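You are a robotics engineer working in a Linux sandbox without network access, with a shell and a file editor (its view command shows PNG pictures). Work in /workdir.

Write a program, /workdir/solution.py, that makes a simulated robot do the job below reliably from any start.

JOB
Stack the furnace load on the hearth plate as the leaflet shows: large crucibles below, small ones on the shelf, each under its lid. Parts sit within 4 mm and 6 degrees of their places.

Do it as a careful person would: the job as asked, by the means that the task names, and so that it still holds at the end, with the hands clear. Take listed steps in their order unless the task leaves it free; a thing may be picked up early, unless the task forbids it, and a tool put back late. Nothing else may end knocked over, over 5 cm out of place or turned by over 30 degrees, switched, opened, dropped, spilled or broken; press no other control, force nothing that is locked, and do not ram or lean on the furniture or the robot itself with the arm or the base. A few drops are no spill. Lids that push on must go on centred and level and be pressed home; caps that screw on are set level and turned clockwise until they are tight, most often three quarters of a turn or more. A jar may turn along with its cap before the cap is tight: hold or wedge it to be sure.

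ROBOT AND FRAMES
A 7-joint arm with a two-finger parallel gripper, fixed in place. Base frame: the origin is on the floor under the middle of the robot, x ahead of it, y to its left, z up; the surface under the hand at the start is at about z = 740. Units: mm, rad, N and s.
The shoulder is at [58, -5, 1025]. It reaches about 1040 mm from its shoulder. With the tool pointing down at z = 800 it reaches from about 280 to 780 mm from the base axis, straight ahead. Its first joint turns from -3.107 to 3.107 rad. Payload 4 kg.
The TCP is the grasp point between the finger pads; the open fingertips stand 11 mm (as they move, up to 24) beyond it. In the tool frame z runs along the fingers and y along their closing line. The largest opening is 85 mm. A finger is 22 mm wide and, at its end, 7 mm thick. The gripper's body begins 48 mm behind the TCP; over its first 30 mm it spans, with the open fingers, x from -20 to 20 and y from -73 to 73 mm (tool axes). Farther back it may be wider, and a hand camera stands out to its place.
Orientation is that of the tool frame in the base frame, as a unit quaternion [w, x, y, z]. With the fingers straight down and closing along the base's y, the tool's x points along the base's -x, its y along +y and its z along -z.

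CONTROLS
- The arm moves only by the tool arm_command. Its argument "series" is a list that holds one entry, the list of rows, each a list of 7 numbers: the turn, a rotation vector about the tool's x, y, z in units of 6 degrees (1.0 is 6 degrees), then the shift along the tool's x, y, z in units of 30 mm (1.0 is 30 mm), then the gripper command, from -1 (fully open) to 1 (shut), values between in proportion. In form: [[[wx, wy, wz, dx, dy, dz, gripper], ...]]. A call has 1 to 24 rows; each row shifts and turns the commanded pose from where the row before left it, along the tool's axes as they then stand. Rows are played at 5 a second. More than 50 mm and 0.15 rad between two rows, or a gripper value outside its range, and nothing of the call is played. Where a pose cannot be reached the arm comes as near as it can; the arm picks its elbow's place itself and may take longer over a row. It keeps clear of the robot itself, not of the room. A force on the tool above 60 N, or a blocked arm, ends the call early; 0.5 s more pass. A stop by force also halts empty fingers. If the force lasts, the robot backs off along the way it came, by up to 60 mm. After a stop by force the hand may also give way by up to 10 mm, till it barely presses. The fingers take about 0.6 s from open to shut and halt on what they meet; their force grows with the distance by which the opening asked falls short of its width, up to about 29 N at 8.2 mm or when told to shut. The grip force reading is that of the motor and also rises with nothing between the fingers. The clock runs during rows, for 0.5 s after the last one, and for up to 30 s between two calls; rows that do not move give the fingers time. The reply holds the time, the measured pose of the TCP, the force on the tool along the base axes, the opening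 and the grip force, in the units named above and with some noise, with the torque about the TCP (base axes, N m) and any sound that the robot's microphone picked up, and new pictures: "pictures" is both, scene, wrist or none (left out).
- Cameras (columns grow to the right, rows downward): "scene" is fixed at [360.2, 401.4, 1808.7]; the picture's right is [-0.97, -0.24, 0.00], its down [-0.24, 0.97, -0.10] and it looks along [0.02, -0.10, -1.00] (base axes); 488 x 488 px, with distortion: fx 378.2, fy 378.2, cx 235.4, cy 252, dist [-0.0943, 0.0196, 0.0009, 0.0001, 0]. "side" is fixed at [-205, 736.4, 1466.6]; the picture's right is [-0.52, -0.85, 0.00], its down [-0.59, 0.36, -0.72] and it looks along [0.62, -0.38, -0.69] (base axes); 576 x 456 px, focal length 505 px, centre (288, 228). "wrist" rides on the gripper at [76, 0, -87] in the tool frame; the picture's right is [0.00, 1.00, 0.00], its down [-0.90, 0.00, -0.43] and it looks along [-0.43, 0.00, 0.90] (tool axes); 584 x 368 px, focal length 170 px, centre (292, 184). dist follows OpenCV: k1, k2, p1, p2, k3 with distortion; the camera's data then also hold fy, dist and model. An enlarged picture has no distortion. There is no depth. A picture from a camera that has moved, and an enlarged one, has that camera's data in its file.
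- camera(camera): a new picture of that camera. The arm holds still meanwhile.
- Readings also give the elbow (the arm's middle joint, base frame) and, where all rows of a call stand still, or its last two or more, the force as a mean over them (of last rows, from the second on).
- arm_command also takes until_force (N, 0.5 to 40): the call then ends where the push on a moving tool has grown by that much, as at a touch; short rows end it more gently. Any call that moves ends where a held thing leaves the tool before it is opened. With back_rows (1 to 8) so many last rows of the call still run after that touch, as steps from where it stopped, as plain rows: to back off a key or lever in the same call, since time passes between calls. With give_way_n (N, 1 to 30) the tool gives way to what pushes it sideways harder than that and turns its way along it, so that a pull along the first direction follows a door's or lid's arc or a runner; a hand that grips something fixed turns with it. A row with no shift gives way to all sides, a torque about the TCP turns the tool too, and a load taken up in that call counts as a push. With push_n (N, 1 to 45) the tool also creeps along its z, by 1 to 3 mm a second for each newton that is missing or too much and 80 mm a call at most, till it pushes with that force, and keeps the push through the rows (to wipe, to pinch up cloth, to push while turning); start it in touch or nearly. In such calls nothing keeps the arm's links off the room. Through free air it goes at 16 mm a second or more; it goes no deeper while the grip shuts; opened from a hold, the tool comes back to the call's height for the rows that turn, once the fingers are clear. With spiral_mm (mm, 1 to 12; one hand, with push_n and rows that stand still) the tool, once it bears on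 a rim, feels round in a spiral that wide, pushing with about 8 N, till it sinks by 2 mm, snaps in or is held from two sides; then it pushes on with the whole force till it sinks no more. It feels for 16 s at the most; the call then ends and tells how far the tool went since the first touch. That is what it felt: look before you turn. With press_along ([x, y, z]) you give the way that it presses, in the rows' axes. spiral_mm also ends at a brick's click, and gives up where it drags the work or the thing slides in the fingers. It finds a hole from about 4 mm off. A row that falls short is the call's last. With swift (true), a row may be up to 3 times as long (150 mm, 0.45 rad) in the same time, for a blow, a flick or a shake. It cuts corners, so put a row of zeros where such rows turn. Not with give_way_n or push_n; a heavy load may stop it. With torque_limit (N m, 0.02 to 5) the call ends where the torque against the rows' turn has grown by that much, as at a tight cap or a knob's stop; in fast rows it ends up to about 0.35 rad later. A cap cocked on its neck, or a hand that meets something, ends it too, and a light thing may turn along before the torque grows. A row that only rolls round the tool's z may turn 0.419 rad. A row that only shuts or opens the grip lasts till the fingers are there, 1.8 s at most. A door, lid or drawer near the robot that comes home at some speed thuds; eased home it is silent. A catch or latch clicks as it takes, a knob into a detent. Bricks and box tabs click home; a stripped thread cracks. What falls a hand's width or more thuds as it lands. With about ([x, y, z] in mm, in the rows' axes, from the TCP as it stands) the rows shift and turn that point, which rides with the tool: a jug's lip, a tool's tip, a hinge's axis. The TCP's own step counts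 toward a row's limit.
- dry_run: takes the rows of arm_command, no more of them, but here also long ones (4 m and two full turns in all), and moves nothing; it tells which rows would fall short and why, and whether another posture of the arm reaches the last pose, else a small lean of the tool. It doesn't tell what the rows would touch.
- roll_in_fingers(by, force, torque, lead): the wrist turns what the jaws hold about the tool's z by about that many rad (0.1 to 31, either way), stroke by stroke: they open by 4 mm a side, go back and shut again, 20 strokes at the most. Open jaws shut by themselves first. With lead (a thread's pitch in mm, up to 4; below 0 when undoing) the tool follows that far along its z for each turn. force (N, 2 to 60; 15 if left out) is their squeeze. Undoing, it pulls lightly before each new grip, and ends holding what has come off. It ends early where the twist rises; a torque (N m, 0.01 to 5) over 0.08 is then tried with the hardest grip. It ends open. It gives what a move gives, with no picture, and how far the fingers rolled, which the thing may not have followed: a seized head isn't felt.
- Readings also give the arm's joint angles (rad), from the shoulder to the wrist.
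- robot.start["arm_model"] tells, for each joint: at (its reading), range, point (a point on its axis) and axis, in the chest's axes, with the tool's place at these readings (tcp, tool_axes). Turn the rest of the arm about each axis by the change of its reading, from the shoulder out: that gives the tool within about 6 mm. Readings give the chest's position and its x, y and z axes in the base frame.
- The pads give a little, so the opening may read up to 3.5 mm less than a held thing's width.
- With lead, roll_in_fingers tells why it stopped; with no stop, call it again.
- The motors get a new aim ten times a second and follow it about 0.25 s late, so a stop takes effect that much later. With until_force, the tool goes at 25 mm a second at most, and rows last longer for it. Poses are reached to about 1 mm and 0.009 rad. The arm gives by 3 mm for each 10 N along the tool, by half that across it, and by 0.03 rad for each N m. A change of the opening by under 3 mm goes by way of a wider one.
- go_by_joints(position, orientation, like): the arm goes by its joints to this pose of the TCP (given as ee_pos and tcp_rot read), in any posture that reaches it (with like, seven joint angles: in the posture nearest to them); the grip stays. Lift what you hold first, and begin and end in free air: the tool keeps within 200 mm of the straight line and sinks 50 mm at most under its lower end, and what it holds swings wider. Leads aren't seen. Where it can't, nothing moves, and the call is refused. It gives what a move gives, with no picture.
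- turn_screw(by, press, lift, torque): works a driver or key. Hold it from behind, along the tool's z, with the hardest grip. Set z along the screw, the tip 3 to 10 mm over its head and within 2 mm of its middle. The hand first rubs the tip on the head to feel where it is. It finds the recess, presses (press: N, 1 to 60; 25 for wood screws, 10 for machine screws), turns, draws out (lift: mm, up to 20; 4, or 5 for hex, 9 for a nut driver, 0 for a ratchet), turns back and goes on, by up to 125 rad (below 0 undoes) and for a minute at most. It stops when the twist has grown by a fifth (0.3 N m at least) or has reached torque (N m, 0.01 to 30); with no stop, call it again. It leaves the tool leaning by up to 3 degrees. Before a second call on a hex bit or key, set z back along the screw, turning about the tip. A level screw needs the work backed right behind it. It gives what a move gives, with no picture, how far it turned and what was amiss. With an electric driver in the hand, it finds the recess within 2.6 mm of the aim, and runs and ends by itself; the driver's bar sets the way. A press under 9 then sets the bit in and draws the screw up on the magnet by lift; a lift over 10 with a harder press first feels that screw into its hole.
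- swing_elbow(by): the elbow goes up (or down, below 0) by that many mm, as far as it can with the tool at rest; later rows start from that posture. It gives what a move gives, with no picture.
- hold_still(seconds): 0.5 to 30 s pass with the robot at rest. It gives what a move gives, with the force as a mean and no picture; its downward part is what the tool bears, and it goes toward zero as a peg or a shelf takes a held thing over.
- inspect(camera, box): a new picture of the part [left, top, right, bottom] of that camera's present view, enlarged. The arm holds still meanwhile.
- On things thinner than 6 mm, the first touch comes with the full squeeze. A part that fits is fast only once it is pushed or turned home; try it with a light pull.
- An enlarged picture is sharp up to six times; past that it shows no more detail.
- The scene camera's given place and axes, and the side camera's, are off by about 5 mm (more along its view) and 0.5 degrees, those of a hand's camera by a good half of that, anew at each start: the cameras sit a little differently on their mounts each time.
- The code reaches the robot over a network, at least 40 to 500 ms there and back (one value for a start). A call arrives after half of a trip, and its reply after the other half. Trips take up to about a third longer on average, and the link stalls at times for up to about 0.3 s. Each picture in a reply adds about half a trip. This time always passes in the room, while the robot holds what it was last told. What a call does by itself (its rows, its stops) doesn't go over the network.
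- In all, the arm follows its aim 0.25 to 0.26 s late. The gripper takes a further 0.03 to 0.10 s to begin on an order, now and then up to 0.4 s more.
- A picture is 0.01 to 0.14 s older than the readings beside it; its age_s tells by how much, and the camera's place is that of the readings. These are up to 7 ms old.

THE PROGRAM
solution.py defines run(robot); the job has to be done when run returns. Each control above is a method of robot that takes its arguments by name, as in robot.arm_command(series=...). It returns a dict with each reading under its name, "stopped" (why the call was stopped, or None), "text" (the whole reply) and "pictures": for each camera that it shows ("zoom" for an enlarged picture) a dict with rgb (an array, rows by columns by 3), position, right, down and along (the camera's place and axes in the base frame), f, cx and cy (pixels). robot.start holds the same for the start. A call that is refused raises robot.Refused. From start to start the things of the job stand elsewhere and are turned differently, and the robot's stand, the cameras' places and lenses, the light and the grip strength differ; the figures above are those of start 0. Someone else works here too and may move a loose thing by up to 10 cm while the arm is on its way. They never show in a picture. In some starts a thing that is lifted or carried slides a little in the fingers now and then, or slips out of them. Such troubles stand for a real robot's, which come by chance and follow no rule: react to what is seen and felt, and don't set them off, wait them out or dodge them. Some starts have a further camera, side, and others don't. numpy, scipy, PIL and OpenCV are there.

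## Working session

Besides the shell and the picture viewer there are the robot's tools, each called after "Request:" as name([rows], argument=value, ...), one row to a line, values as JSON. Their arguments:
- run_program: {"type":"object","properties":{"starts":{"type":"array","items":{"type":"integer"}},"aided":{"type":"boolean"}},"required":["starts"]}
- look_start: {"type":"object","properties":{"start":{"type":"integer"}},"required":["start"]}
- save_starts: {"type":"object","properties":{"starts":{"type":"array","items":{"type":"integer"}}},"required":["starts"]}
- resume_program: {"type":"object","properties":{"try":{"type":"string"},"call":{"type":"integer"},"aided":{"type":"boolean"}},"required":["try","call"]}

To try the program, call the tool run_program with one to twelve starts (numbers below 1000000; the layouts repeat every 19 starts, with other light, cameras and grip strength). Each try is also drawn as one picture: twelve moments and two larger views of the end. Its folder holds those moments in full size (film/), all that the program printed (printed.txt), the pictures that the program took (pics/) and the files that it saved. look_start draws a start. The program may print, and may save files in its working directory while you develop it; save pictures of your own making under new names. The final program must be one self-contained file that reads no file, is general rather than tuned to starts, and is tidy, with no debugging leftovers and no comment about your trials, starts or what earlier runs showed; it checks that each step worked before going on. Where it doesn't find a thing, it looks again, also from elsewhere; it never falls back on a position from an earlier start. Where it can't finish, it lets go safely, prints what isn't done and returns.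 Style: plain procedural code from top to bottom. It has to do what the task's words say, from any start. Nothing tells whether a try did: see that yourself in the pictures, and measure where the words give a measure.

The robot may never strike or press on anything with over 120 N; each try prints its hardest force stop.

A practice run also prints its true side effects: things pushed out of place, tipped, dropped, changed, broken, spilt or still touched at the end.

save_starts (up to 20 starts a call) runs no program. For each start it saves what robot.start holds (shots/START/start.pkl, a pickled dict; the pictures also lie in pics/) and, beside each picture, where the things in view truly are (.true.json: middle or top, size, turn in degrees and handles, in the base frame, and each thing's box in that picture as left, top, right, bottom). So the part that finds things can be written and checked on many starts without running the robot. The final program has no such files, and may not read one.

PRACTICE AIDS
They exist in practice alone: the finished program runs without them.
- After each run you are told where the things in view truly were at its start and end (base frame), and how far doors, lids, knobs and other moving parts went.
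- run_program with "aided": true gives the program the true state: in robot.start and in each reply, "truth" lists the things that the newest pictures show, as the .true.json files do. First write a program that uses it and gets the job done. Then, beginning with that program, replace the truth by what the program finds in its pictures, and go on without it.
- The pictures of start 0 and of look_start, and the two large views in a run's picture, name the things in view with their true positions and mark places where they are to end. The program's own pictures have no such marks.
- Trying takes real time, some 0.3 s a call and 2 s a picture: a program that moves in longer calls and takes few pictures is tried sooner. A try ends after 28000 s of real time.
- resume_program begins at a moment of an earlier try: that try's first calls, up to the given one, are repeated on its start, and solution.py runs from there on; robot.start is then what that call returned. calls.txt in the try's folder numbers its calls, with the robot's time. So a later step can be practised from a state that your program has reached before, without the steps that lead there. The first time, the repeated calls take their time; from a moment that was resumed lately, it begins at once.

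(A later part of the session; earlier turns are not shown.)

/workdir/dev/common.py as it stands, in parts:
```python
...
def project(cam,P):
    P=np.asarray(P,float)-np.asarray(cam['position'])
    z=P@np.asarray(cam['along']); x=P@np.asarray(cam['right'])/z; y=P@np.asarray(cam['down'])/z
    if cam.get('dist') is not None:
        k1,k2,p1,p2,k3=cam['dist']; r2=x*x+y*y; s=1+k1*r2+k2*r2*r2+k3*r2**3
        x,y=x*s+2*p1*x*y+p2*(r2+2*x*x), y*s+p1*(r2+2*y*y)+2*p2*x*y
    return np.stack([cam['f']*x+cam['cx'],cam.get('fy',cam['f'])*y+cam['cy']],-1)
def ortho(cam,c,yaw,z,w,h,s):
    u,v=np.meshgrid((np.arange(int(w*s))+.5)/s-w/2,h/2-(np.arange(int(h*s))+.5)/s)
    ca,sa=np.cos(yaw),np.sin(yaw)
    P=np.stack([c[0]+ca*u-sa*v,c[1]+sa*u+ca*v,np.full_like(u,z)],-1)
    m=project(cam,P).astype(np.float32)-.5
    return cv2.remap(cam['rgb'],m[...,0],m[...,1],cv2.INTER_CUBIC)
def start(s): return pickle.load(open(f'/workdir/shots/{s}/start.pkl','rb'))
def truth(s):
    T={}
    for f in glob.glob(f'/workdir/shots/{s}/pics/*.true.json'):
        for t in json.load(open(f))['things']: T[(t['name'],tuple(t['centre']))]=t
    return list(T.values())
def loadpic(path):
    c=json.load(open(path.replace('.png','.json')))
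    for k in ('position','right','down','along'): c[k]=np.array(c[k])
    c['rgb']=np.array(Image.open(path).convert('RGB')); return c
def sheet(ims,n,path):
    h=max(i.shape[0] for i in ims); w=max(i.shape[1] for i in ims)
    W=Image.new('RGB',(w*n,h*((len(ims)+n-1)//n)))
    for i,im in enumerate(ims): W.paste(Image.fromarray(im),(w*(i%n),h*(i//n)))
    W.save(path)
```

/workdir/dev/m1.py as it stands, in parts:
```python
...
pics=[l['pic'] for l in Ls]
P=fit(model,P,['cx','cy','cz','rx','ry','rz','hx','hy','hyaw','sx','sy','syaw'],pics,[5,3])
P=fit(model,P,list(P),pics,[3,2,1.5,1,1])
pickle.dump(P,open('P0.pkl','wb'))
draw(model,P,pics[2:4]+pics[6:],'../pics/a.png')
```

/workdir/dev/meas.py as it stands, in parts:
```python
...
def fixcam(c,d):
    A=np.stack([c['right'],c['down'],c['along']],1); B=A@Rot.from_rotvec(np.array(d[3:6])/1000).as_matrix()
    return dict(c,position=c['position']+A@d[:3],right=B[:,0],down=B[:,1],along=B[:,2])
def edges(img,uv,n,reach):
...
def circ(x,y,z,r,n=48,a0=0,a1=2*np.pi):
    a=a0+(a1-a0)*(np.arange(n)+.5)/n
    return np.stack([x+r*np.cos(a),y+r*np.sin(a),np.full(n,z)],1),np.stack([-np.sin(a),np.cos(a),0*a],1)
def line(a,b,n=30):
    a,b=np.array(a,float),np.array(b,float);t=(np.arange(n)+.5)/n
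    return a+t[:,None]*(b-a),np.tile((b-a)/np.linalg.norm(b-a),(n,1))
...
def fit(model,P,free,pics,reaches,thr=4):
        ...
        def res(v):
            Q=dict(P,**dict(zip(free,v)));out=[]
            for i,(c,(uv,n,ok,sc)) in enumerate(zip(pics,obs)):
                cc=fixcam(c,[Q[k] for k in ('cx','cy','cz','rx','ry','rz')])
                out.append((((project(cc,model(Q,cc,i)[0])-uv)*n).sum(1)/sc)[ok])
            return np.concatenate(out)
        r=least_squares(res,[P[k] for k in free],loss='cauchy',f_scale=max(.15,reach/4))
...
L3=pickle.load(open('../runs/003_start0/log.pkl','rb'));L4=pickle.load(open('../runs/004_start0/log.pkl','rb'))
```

View /workdir/pics/a.png

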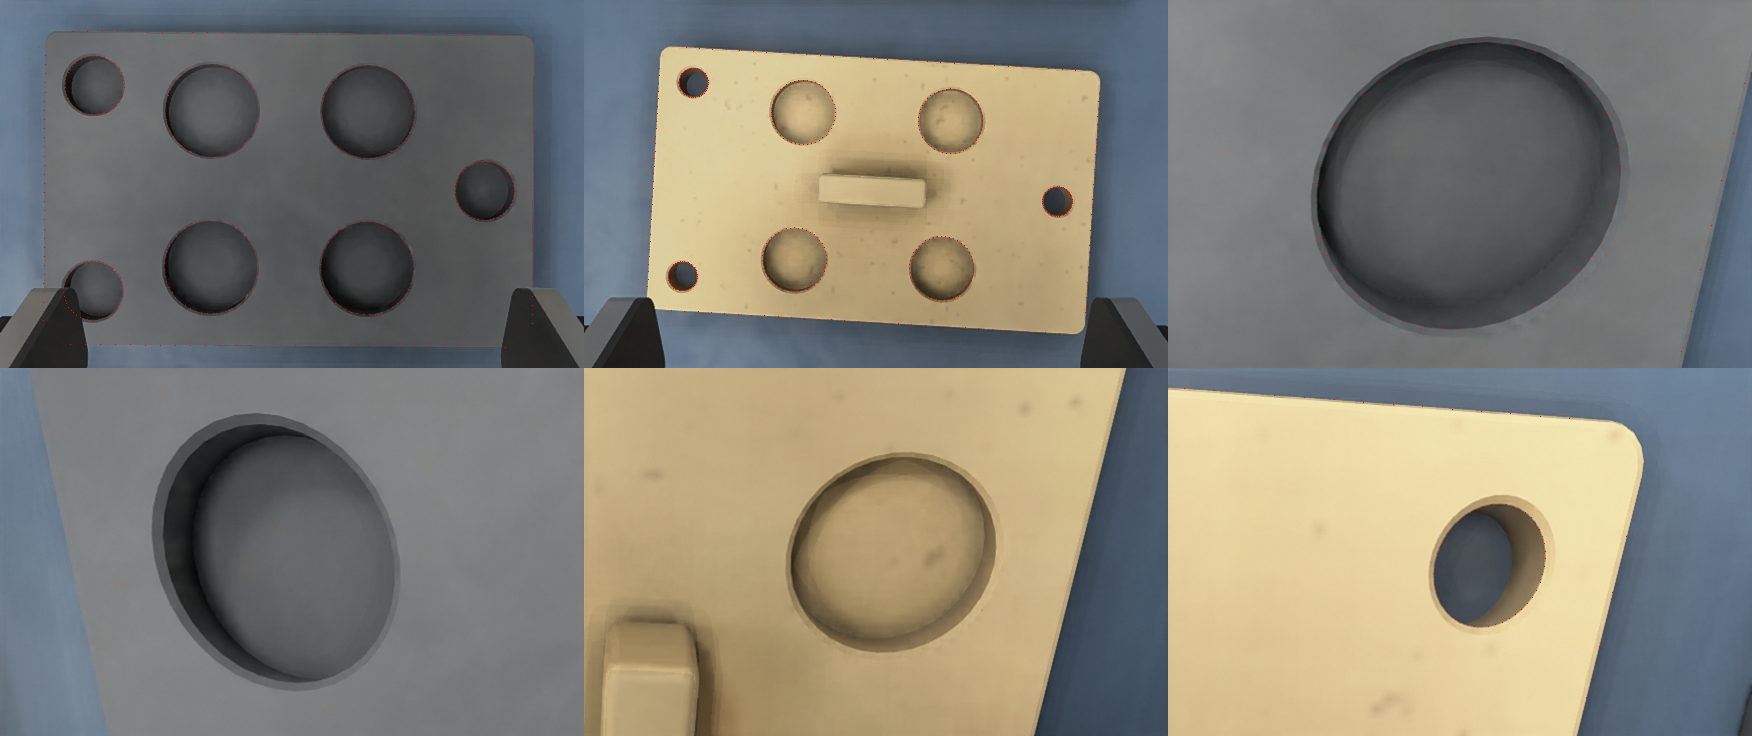

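```bash
cd /workdir/dev; sed -i "s/            return np.concatenate(out)/            out.append(np.array([Q[k]*.15 for k in ('cx','cy','cz')]+[Q[k]*.1 for k in ('rx','ry','rz')]))\n            return np.concatenate(out)/" meas.py
sed -i "s/^P=fit(model,P,\['cx','cy','cz','rx','ry','rz','hx'/P['sz']=752\nP=fit(model,P,['cx','cy','cz','rx','ry','hx'/; s/^P=fit(model,P,list(P),pics,\[3,2,1.5,1,1\])/P=fit(model,P,[k for k in P if k not in ('rz','hz')],pics,[3,2,1.5,1,1]);P=fit(model,P,[k for k in P if k!='hz'],pics,[1.5,1,1,.7]);P=fit(model,P,list(P),pics,[1,1,.7])/" m1.py; python3 m1.py
cat > m2.py <<'EOF'
from meas import *
P=pickle.load(open('P0.pkl','rb'));d=[P[k] for k in ('cx','cy','cz','rx','ry','rz')]
def vert(c,C,w,z0,z1,s):
    c=fixcam(c,d); v=np.array(C[:2])-c['position'][:2];v/=np.linalg.norm(v);t=np.array([v[1],-v[0]])
    u,z=np.meshgrid((np.arange(int(w*s))+.5)/s-w/2,z1-(np.arange(int((z1-z0)*s))+.5)/s)
    X=np.stack([C[0]+t[0]*u,C[1]+t[1]*u,z],-1);m=project(c,X).astype(np.float32)-.5
    im=cv2.remap(c['rgb'],m[...,0],m[...,1],cv2.INTER_CUBIC)
    for k in range(int(z0),int(z1)):
        if k%2==0: cv2.line(im,(0,int((z1-k)*s)),(im.shape[1] if k%10==0 else 20,int((z1-k)*s)),(255,0,0),1)
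        if k%10==0: cv2.putText(im,str(k),(22,int((z1-k)*s)),0,.4,(255,255,0))
    for k in range(-int(w/2),int(w/2)):
        if k%5==0: cv2.line(im,(int((k+w/2)*s),0),(int((k+w/2)*s),im.shape[0]),(255,0,0) if k%10==0 else (0,255,255),1)
    return im
if __name__=='__main__':
  g={l['tag']:l['pic'] for l in L4}
  sheet([vert(g['ll'],(87,503),50,734,784,12),vert(g['lc'],(160,422),50,734,784,12),vert(g['sl'],(501,225),50,734,784,12),vert(g['prop'],(449,590),100,734,834,6)],2,'../pics/a.png')
EOF
python3 m2.py
```

```text
med res 0.2570282831674244 2247 {'cx': 0.3, 'cy': -0.87, 'cz': 4.54, 'rx': 4.76, 'ry': 2.5, 'hx': 443.77, 'hy': 427.2, 'hyaw': -45.37, 'sx': 325.33, 'sy': 334.25, 'syaw': -48.32}
med res 0.0969146358113952 2326 {'cx': 0.15, 'cy': -0.54, 'cz': 4.21, 'rx': 5.88, 'ry': 3.06, 'wx0': 0.12, 'wx': 31.98, 'wy': 32.11, 'wr': 19.21, 'p1': -80.19, 'p2': 80.33, 'py': 42.15, 'pr': 12.14, 'ha': 100.44, 'hb': 64.28, 'hx': 443.59, 'hy': 427.33, 'hyaw': -45.37, 'sz': 752.05, 'vx0': -0.11, 'vx': 31.93, 'vy': 31.94, 'vr': 13.89, 'q1': -80.16, 'q2': 79.98, 'qy': 42.04, 'qr': 6.34, 'sa': 95.14, 'sb': 57.03, 'sx': 325.26, 'sy': 334.3, 'syaw': -48.31}
med res 0.09127524382108128 2319 {'cx': 0.66, 'cy': -0.82, 'cz': 4.56, 'rx': 4.69, 'ry': 1.13, 'rz': 27.78, 'wx0': 0.23, 'wx': 31.98, 'wy': 32.08, 'wr': 19.13, 'p1': -79.99, 'p2': 80.26, 'py': 42.09, 'pr': 12.13, 'ha': 100.3, 'hb': 64.2, 'hx': 443.57, 'hy': 427.42, 'hyaw': -46.97, 'sz': 751.65, 'vx0': -0.03, 'vx': 31.94, 'vy': 31.95, 'vr': 13.89, 'q1': -80.15, 'q2': 80.05, 'qy': 42.03, 'qr': 6.35, 'sa': 95.17, 'sb': 57.04, 'sx': 325.26, 'sy': 334.34, 'syaw': -49.89}
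med res 0.09153576518678197 2320 {'cx': 0.65, 'cy': -1.0, 'cz': 4.65, 'rx': 4.0, 'ry': 1.18, 'rz': 24.97, 'hz': 759.67, 'wx0': 0.22, 'wx': 32.01, 'wy': 32.11, 'wr': 19.15, 'p1': -80.06, 'p2': 80.34, 'py': 42.14, 'pr': 12.13, 'ha': 100.4, 'hb': 64.26, 'hx': 443.57, 'hy': 427.41, 'hyaw': -46.81, 'sz': 751.49, 'vx0': -0.03, 'vx': 31.95, 'vy': 31.96, 'vr': 13.89, 'q1': -80.17, 'q2': 80.07, 'qy': 42.04, 'qr': 6.35, 'sa': 95.18, 'sb': 57.06, 'sx': 325.26, 'sy': 334.34, 'syaw': -49.73}
```

View /workdir/pics/a.png

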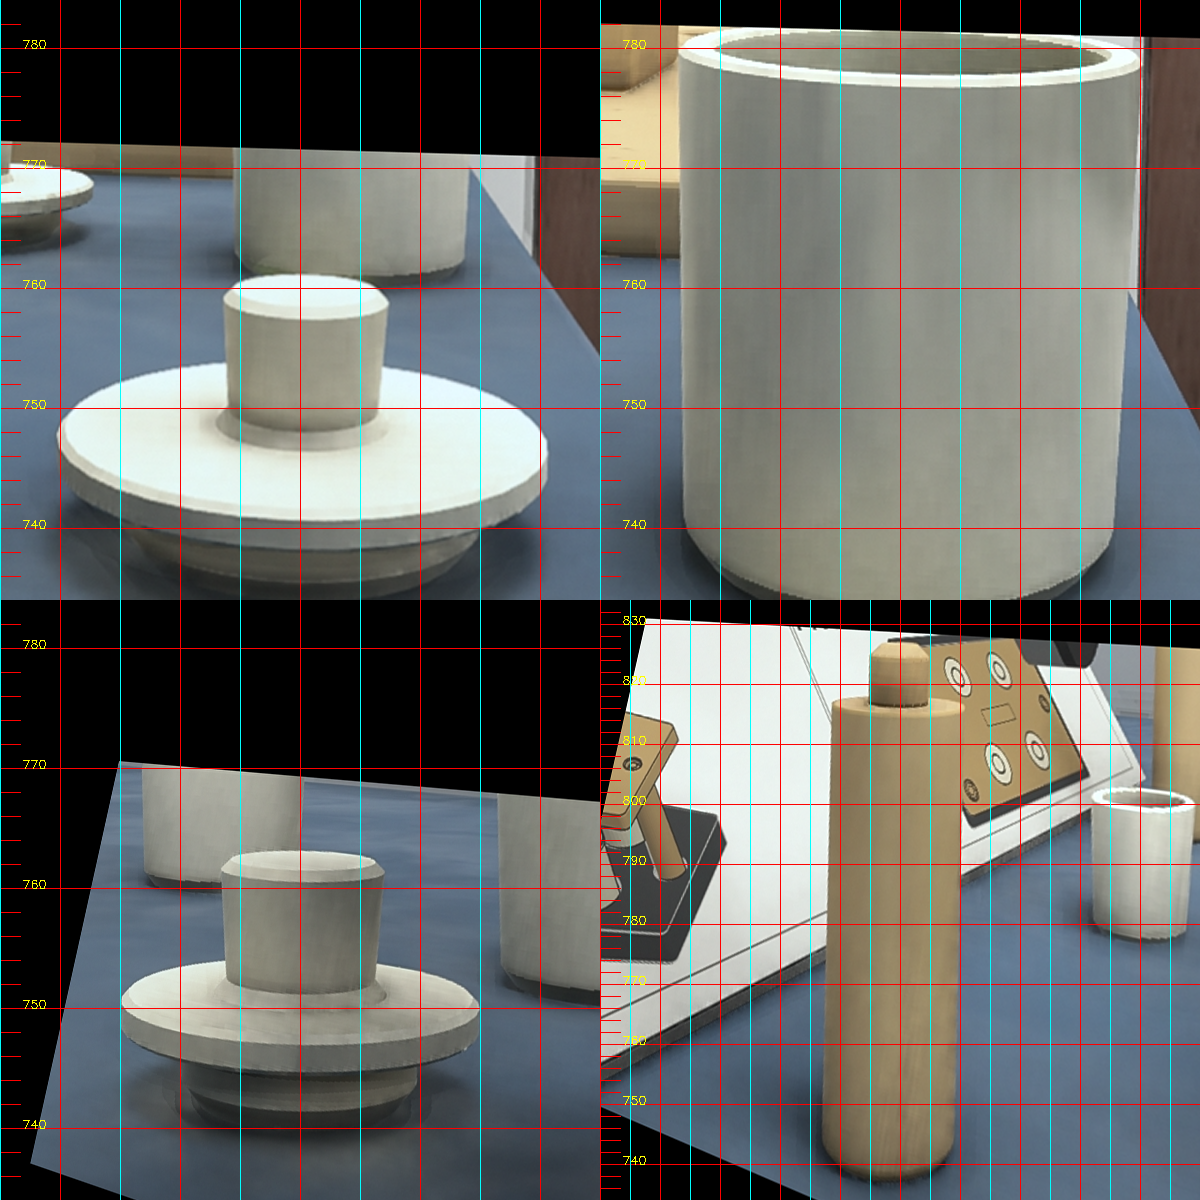

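```bash
cd /workdir/dev; cat > m3.py <<'EOF'
from meas import *
import meas
src=open('m1.py').read().split("P=dict(")[0]
exec(src)
P=pickle.load(open('P0.pkl','rb'))
P.update(hz=760,wx0=0,wx=32,wy=32,wr=19.1,p1=-80,p2=80,py=42,pr=12.1,ha=100,hb=64,sz=752,vx0=0,vx=32,vy=32,vr=13.9,q1=-80,q2=80,qy=42,qr=6.3,sa=95,sb=57,rz=0,hyaw=-45.3,syaw=-48.3)
Ls=L3[:6];pics=[l['pic'] for l in Ls]
P=fit(model,P,['cx','cy','cz','rx','ry','hx','hy','hyaw','sx','sy','syaw'],pics,[3,2,1,1])
for l in L3[:6]+L4[:4]:
    Ls=[l]
    k='h' if l['tag'] in('hearth','well','socket') else 's'
    print(l['tag'],l['pic']['age_s'],end=' ')
    fit(model,P,[k+'x',k+'y',k+'z']+([k+'yaw'] if l['tag'] in('hearth','shelf') else []),[l['pic']],[2,1.5,1,1])
for l in L3[:6]+L4[:4]:
    c=l['pic'];A=np.stack([c['right'],c['down'],c['along']],1)
    print(l['R'].T@(c['position']-l['p']),(l['R'].T@A).round(4).tolist())
EOF
python3 m3.py; cmp ../runs/003_start0/pics/000_wrist.png ../runs/004_start0/pics/000_wrist.png; python3 -c "
from common import *
a=loadpic('../runs/003_start0/pics/000_wrist.png')['rgb'].astype(float);b=loadpic('../runs/004_start0/pics/000_wrist.png')['rgb'];print(abs(a-b).mean())"
```

```text
med res 0.11895980314222201 2092 {'cx': 0.7, 'cy': -0.95, 'cz': 4.62, 'rx': 4.28, 'ry': 0.92, 'hx': 443.68, 'hy': 427.25, 'hyaw': -45.36, 'sx': 325.18, 'sy': 334.39, 'syaw': -48.31}
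hearth 0.109 med res 0.10479897968739042 301 {'hx': 443.62, 'hy': 427.21, 'hz': 760.26, 'hyaw': -45.36}
shelf 0.101 med res 0.07615481523892739 321 {'sx': 325.16, 'sy': 334.39, 'sz': 751.49, 'syaw': -48.32}
hearth 0.12 med res 0.13652553657360716 446 {'hx': 443.65, 'hy': 427.22, 'hz': 760.47, 'hyaw': -45.37}
shelf 0.121 med res 0.06707347659221671 462 {'sx': 325.24, 'sy': 334.4, 'sz': 751.91, 'syaw': -48.3}
hearth 0.107 med res 0.14598029481140617 293 {'hx': 443.76, 'hy': 427.35, 'hz': 760.37, 'hyaw': -45.34}
shelf 0.121 med res 0.09190581204977995 302 {'sx': 325.1, 'sy': 334.4, 'sz': 751.63, 'syaw': -48.3}
well 0.121 med res 0.10531234298487196 60 {'hx': 443.55, 'hy': 427.84, 'hz': 760.69}
socket 0.12 med res 0.13566396411426845 59 {'hx': 444.14, 'hy': 428.78, 'hz': 763.36}
swell 0.126 med res 0.09266968910816584 63 {'sx': 325.69, 'sy': 334.43, 'sz': 750.93}
shole 0.116 med res 0.05821649786894055 72 {'sx': 325.28, 'sy': 334.34, 'sz': 752.13}
[ 76.35  -0.68 -86.74] [[0.0018, -0.9037, -0.4284], [1.0, 0.0014, 0.0009], [-0.0002, -0.4284, 0.9036]]
[ 76.54  -0.19 -86.65] [[0.0018, -0.9035, -0.4285], [1.0, 0.0014, 0.0014], [-0.0005, -0.4286, 0.9036]]
[ 75.97  -0.16 -86.75] [[0.0006, -0.9026, -0.4302], [1.0, 0.0012, -0.0008], [0.0013, -0.4303, 0.9028]]
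[ 76.1   -0.25 -87.09] [[0.0016, -0.9037, -0.4285], [0.9999, 0.0017, 0.0002], [0.0006, -0.4284, 0.9036]]
[ 76.38   0.44 -86.7 ] [[0.0006, -0.9022, -0.4314], [1.0, 0.0012, -0.0011], [0.0016, -0.4313, 0.9022]]
[ 76.32   0.36 -86.86] [[0.001, -0.9019, -0.4322], [1.0, 0.002, -0.0019], [0.0026, -0.4321, 0.9018]]
[ 76.64  -0.2  -86.5 ] [[0.0015, -0.9027, -0.4303], [1.0, 0.001, 0.001], [-0.0005, -0.4303, 0.9026]]
[ 76.64  -0.2  -86.5 ] [[0.0015, -0.9027, -0.4304], [1.0, 0.001, 0.0011], [-0.0005, -0.4303, 0.9026]]
[ 76.09  -0.49 -86.55] [[0.0029, -0.9032, -0.4293], [1.0, 0.0019, 0.0027], [-0.0017, -0.4293, 0.9032]]
[ 76.17  -0.42 -86.64] [[0.003, -0.9032, -0.4293], [0.9999, 0.0019, 0.0028], [-0.0018, -0.4293, 0.9032]]
0.0
```

```bash
cd /workdir/dev; cat > m4.py <<'EOF'
from meas import *
P0=dict(cx=.7,cy=-.95,cz=4.62,rx=4.28,ry=.92,rz=0)
def hull(prof,x,y,cam,n=90):
    # silhouette by support function in the image
    a=np.linspace(0,2*np.pi,720,endpoint=False)
    X=np.concatenate([np.stack([x+r*np.cos(a),y+r*np.sin(a),0*a+z],1) for r,z in prof])
    uv=project(cam,X).astype(np.float32)
    h=cv2.convexHull(uv,returnPoints=False)[:,0]
    return X[h]
import m2
m2.d[:]=[P0[k] for k in ('cx','cy','cz','rx','ry','rz')]
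g={l['tag']:l['pic'] for l in L4}
# centres from top views
def top(tag,x,y,z,r):
    pic=[l['pic'] for l in L3 if l['tag']==tag][0]
    return fit(lambda P,c,i:circ(P['x'],P['y'],z,P['r']),dict(P0,x=x,y=y,r=r),['x','y','r'],[pic],[2,1,.5])
a=top('lc',160,422,779.4,19);top('lc',160,422,779.6,16.3);b=top('sc',545,185,775.4,14);top('sc',545,185,775.6,11);c=top('sl',501,225,747,15);top('ll',215,454,747,20)
sheet([m2.vert(g['ll'],(87,503),50,734,784,12),m2.vert(g['lc'],(a['x'],a['y']),50,734,784,12),m2.vert(g['sl'],(c['x'],c['y']),50,734,784,12),m2.vert(g['prop'],(449,590),100,734,834,6),m2.vert([l['pic'] for l in L3 if l['tag']=='sc'][1],(b['x'],b['y']),50,734,784,12),m2.vert(g['shelf'],(325.18-20*.665,334.39+20*.747),100,724,824,6)],3,'../pics/a.png')
# mount
import itertools
M=[]
for s in range(19):
    st=start(s);w,x,y,z=st['tcp_rot'];R=Rot.from_quat([x,y,z,w]).as_matrix();c=st['pictures']['wrist']
    M.append([*(R.T@(c['position']-st['ee_pos'])),*(R.T@c['along']),c['f'],st['joint angles'][6]])
print(np.mean(M,0).round(4).tolist(),np.std(M,0).round(4).tolist(),np.array(M)[:,-1])
EOF
python3 m4.py
```

```text
med res 0.028719835637898775 52 {'x': 159.8, 'y': 421.85, 'r': 19.1}
med res 0.042006883697285904 54 {'x': 159.69, 'y': 421.9, 'r': 16.26}
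med res 0.09408966572618627 54 {'x': 543.87, 'y': 185.46, 'r': 13.63}
med res 0.08516432790717808 54 {'x': 543.95, 'y': 185.34, 'r': 11.27}
med res 0.03331521981757557 52 {'x': 499.91, 'y': 224.88, 'r': 15.02}
med res 0.05170458916317647 54 {'x': 214.98, 'y': 453.96, 'r': 20.26}
[76.2119, -0.0014, -86.7397, -0.4303, 0.0002, 0.9027, 170.1, 2.1329] [0.3157, 0.3233, 0.1693, 0.0008, 0.0009, 0.0004, 0.0, 0.3221] [2.58 2.45 1.93 1.54 2.47 2.07 2.42 2.18 1.92 1.69 2.37 2.12 2.52 1.46 2.19 1.97 2.26 2.44 1.95]
```

View /workdir/pics/a.png

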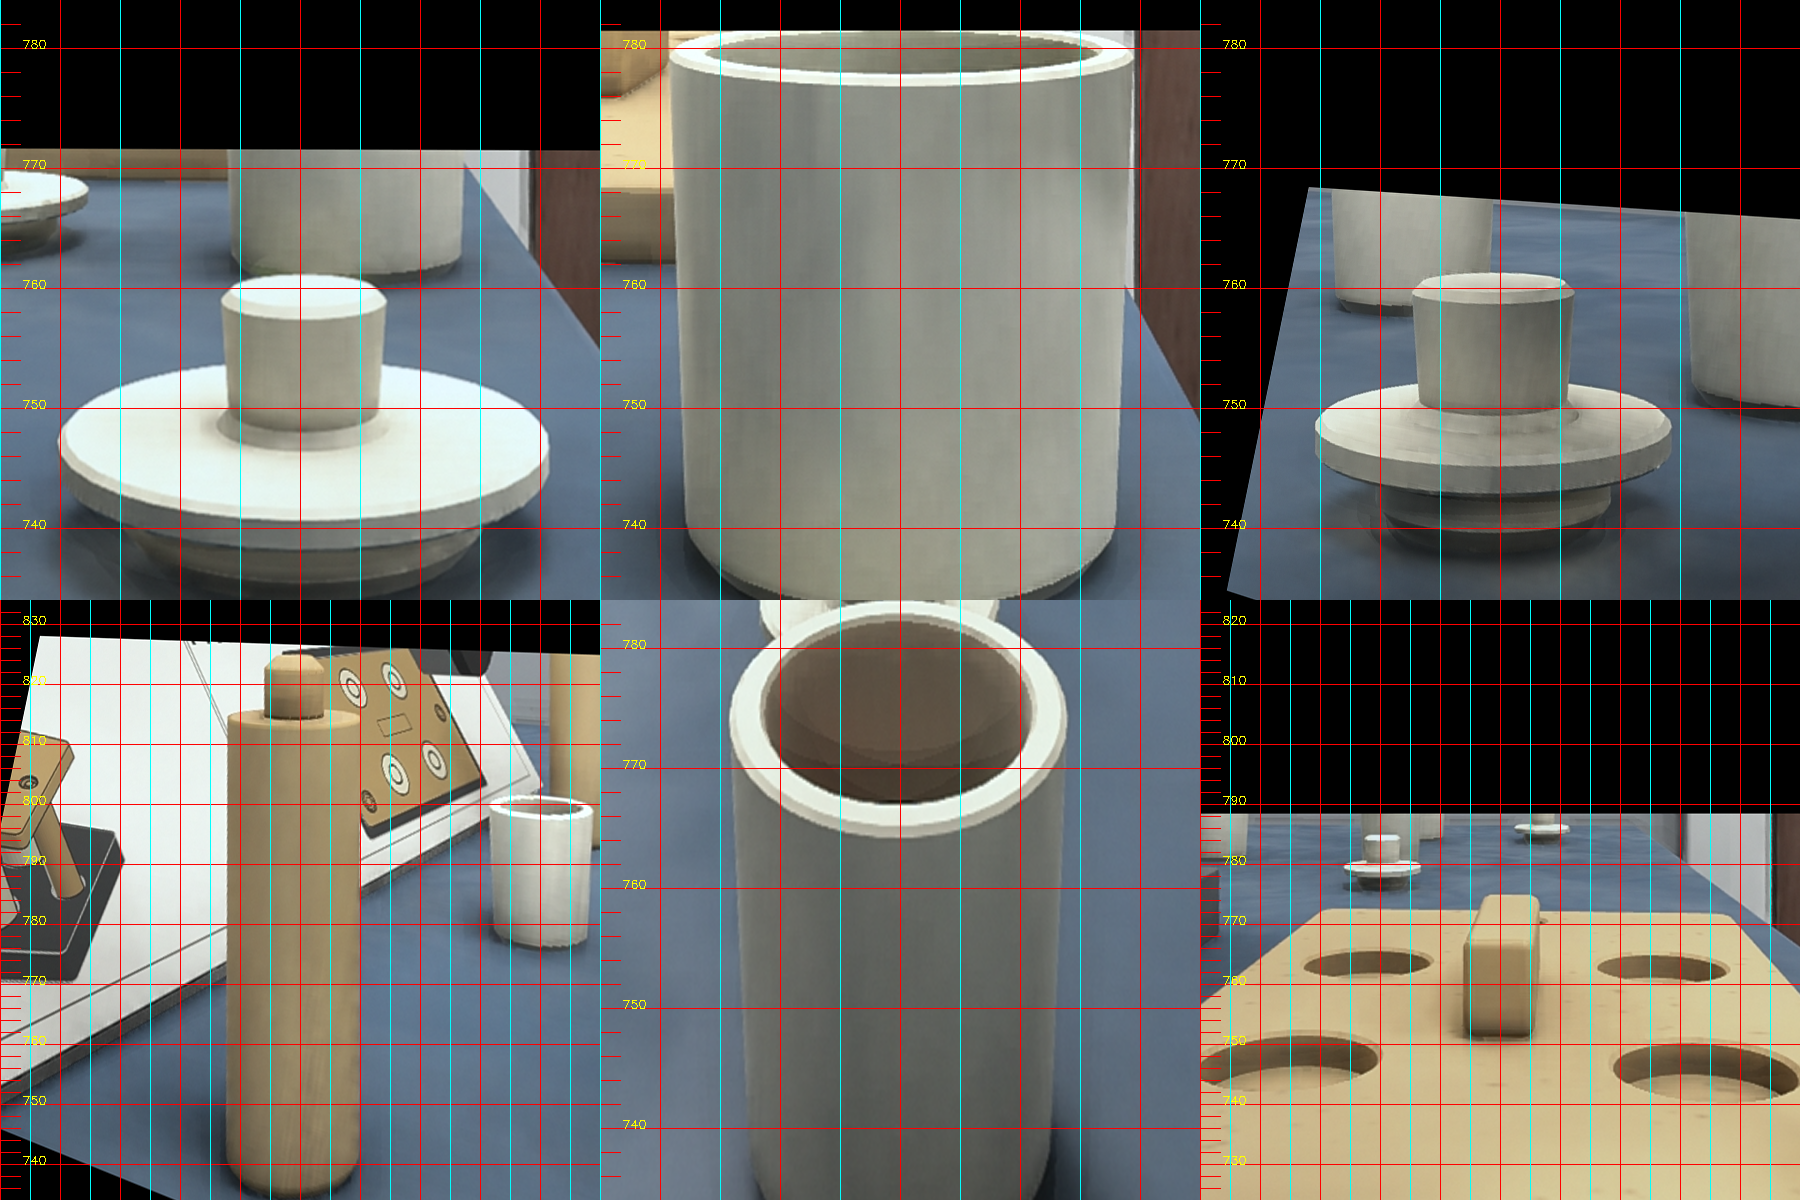

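```bash
cd /workdir/dev; cat > m5.py <<'EOF'
from meas import *
MOUNT=np.array([76.2,0,-86.75]);al=np.array([-.4303,0,.9027]);M=np.stack([[0,1,0],np.cross(al,[0,1,0]),al],1)
def tcp(c):
    R=np.stack([c['right'],c['down'],c['along']],1)@M.T
    return c['position']-R@MOUNT,R
for l,k in zip(L3[6:],(27,29,36,38,44,47,53,55)):
    c=loadpic(f'../runs/003_start0/pics/{k:03d}_wrist.png');p,R=tcp(c);p2,R2=tcp(l['pic'])
    print(p-l['p'],Rot.from_matrix(R@l['R'].T).as_rotvec()*1000,'later',p2-p,Rot.from_matrix(R2@R.T).as_rotvec()*1000)
# leaflet: triangulate by slope search
for s in (2,7,13,18):
    st=start(s);h=[t for t in truth(s) if t['name']=='hearth plate'][0]
ims=[]
for s in (2,7,13,18):
    st=start(s)
    for cam in ('scene','side'):
        ims.append(ortho(st['pictures'][cam],(500,500),np.radians(-45),740,1600,1000,.6))
sheet(ims[2:6],2,'../pics/a.png')
EOF
python3 m5.py
```

```text
[-0.4   0.24  0.06] [ 2.92 -0.33  1.93] later [ 0.01 -0.22  0.05] [ 1.   -0.08 -0.11]
[-0.47  0.11  0.07] [ 0.53 -1.24  1.17] later [ 0.1 -0.1 -0.1] [-0.08  0.08  0.03]
[-0.58  0.05 -0.53] [ 0.4  -0.76 -0.08] later [ 0.33 -0.31 -0.73] [ 0.39  0.24 -0.8 ]
[-0.18  0.09 -0.39] [0.85 0.01 1.59] later [-1.12  0.12 -0.54] [-0.58 -1.47  1.72]
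[-0.33  0.03 -0.06] [ 2.23 -0.63  0.94] later [-0.18  0.03 -0.09] [ 0.33 -0.24  0.05]
[-0.27 -0.45 -0.07] [ 1.67 -0.15  1.18] later [-0.12  0.21  0.16] [0.67 0.16 0.12]
[-0.36 -0.09  0.05] [2.1  0.92 2.2 ] later [-0.1  -0.01 -0.2 ] [ 0.12 -0.23  0.18]
[-0.61 -0.58 -0.07] [0.83 0.68 3.67] later [-0.12 -0.4  -0.37] [-0.19  0.48 -1.18]
```

View /workdir/pics/a.png

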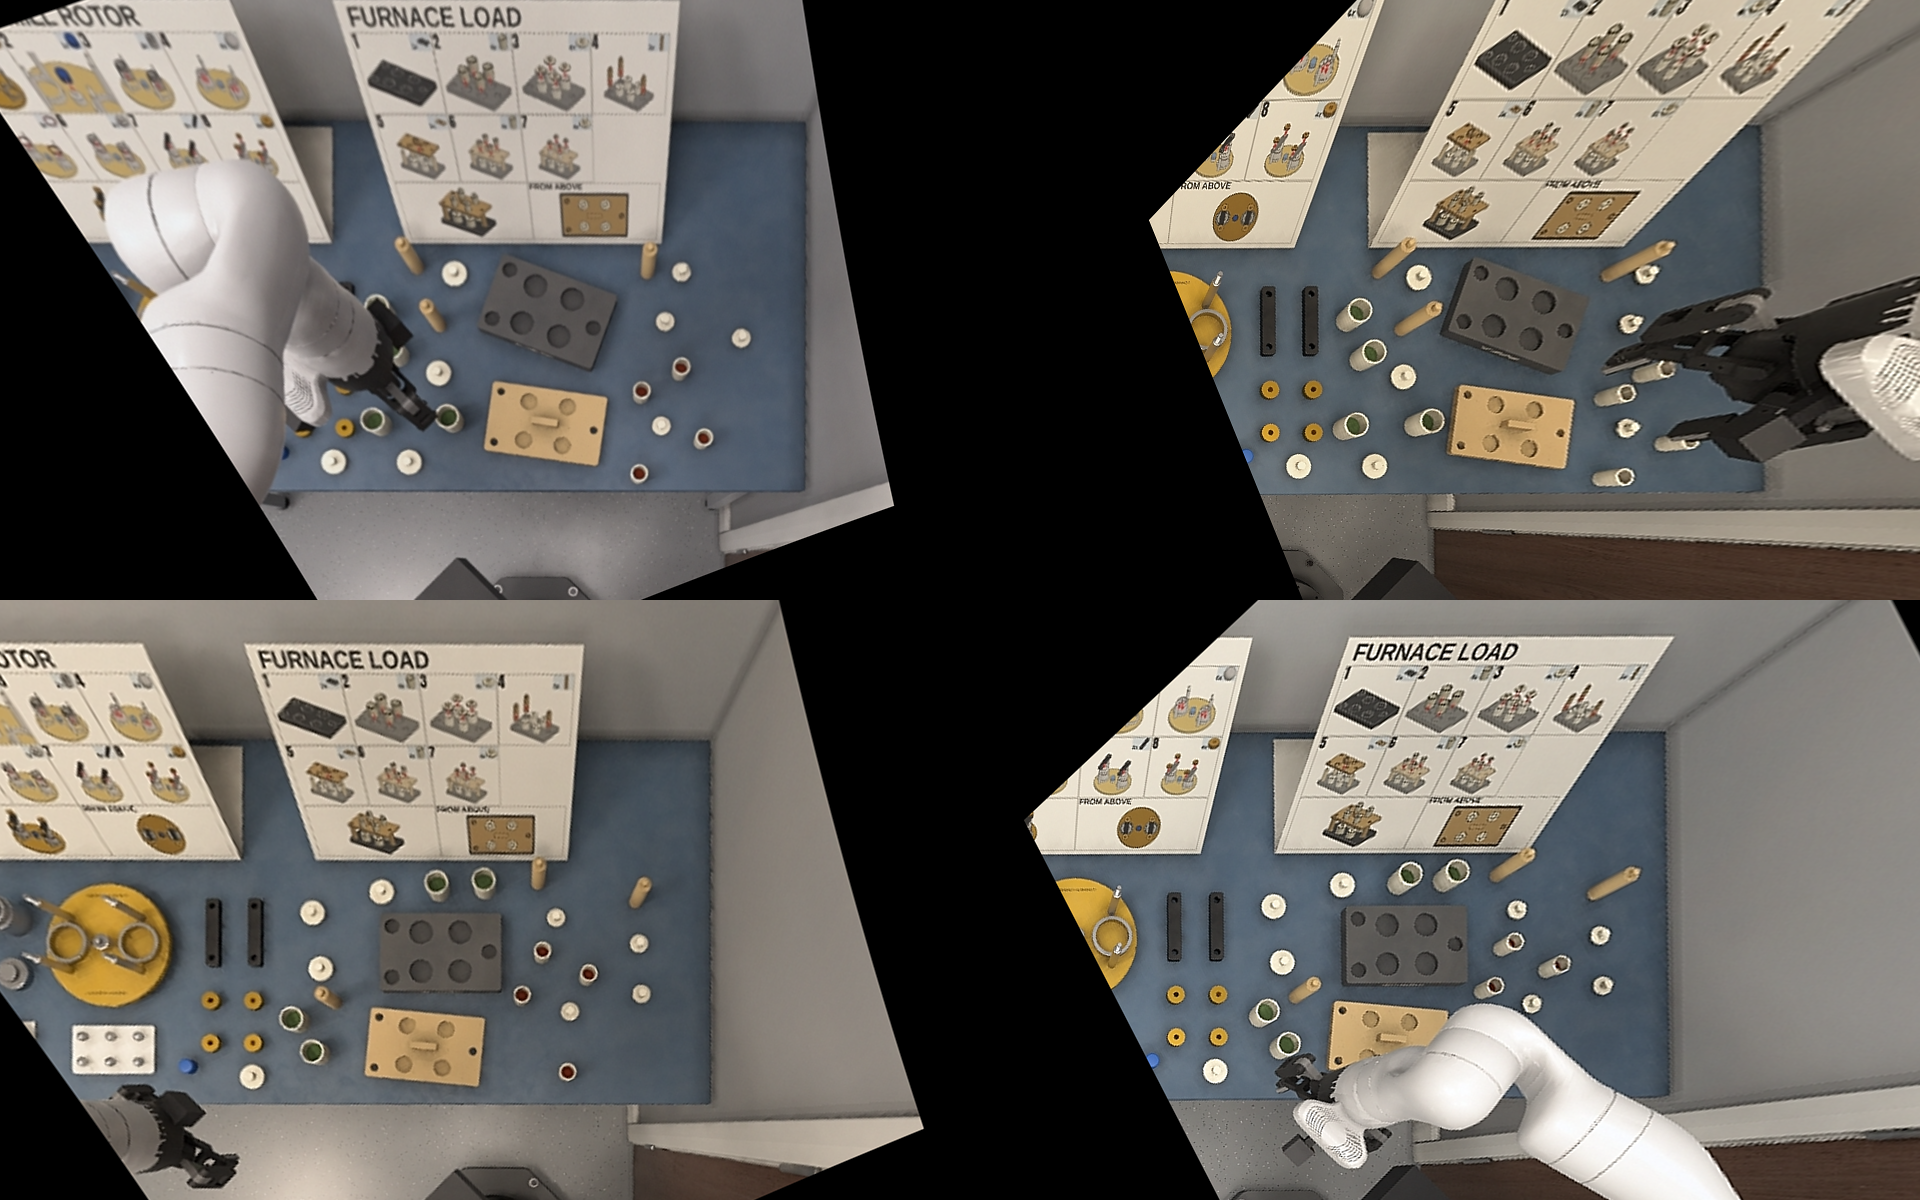

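```bash
cd /workdir/dev; cat > t1.py <<'EOF'
from common import *
# leaflet top from start 13
st=start(13)
for cam,top,foot in (('scene',[(246,645),(584,645)],[(316,860),(568,860)]),('side',[(1349-960,637),(1673-960,637)],[(1277-960,853),(1528-960,853)])):
    c=st['pictures'][cam];R=np.array([[1,1],[-1,1]])/2**.5
    q=R.T@(c['position'][:2]-500);Hc=c['position'][2]-740
    f=lambda p:np.array([p[0]/.6-800,500-(p[1]-600)/.6])
    t=[f(p) for p in top];b=[f(p) for p in foot];k=(t[1][0]-t[0][0])/(b[1][0]-b[0][0])
    print(b,[q+(x-q)/k for x in t],Hc*(1-1/k))
ims=[]
for s in range(19):
  for cam in ('scene','wrist'):
    im=start(s)['pictures'][cam]['rgb'].astype(np.float32);im=cv2.GaussianBlur(im,(0,0),1)
    c=np.log((im[...,2]+12)/(im[...,0]+12))
    print(s,cam,np.percentile(c,[5,25,50,75,90,97]).round(2),end=' | ')
    ims.append(cv2.resize(cv2.applyColorMap(np.clip(c*170+110,0,255).astype(np.uint8),cv2.COLORMAP_TURBO)[...,::-1],(240,200)))
  print()
sheet(ims,8,'../pics/a.png')
EOF
python3 t1.py
```

```text
[array([-273.33333333,   66.66666667]), array([146.66666667,  66.66666667])] [array([-272.66980761,  222.40866518]), array([147.33019239, 222.40866518])] 252.0461538461539
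[array([-271.66666667,   78.33333333]), array([146.66666667,  78.33333333])] [array([-273.33900811,  232.22506968]), array([144.99432522, 232.22506968])] 256.87438271604947
0 scene [-0.33 -0.07 -0.05 -0.02  0.19  0.23] | 0 wrist [-0.35 -0.25  0.02  0.05  0.3   0.34] | 
1 scene [-0.44 -0.11 -0.07  0.12  0.19  0.23] | 1 wrist [-0.43 -0.11 -0.06  0.12  0.24  0.27] | 
2 scene [-0.34 -0.1  -0.08 -0.05  0.19  0.22] | 2 wrist [-0.48 -0.11 -0.07 -0.04  0.21  0.25] | 
3 scene [-0.38 -0.02  0.03  0.22  0.31  0.34] | 3 wrist [-0.42 -0.04  0.01  0.04  0.31  0.34] | 
4 scene [-0.2  -0.02 -0.    0.2   0.28  0.3 ] | 4 wrist [-0.42 -0.35 -0.05 -0.02  0.24  0.28] | 
5 scene [-0.5  -0.18 -0.15  0.01  0.11  0.15] | 5 wrist [-0.59 -0.23 -0.19 -0.15  0.1   0.13] | 
6 scene [-0.4  -0.13 -0.1   0.11  0.18  0.21] | 6 wrist [-0.44 -0.12 -0.08 -0.05  0.22  0.26] | 
7 scene [-0.21 -0.06 -0.04  0.08  0.24  0.27] | 7 wrist [-0.5  -0.14 -0.08 -0.    0.2   0.23] | 
8 scene [-0.28 -0.12 -0.09  0.1   0.16  0.2 ] | 8 wrist [-0.56 -0.18 -0.13 -0.01  0.12  0.17] | 
9 scene [-0.29 -0.07 -0.04  0.07  0.23  0.26] | 9 wrist [-0.52 -0.17 -0.13 -0.1   0.16  0.19] | 
10 scene [-0.3  -0.05 -0.03  0.12  0.25  0.27] | 10 wrist [-0.42 -0.09 -0.05  0.05  0.27  0.3 ] | 
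11 scene [-0.48 -0.18 -0.15 -0.02  0.1   0.13] | 11 wrist [-0.45 -0.1  -0.06 -0.03  0.23  0.26] | 
12 scene [-0.46 -0.11 -0.1  -0.08  0.18  0.22] | 12 wrist [-0.44 -0.31 -0.06 -0.02  0.23  0.27] | 
13 scene [-0.38 -0.14 -0.11 -0.09  0.16  0.19] | 13 wrist [-0.47 -0.07 -0.03 -0.01  0.26  0.29] | 
14 scene [-0.34 -0.08 -0.03 -0.02  0.25  0.28] | 14 wrist [-0.55 -0.2  -0.12 -0.1   0.17  0.21] | 
15 scene [-0.38 -0.18 -0.15 -0.13  0.11  0.15] | 15 wrist [-0.57 -0.2  -0.12 -0.02  0.15  0.19] | 
16 scene [-0.17 -0.08 -0.05  0.01  0.22  0.25] | 16 wrist [-0.49 -0.12 -0.08 -0.06  0.2   0.24] | 
17 scene [-0.36 -0.05 -0.03 -0.01  0.21  0.25] | 17 wrist [-0.47 -0.1  -0.07  0.11  0.23  0.26] | 
18 scene [-0.42 -0.17 -0.12  0.09  0.17  0.19] | 18 wrist [-0.93 -0.17 -0.12 -0.09  0.16  0.2 ] | 
```

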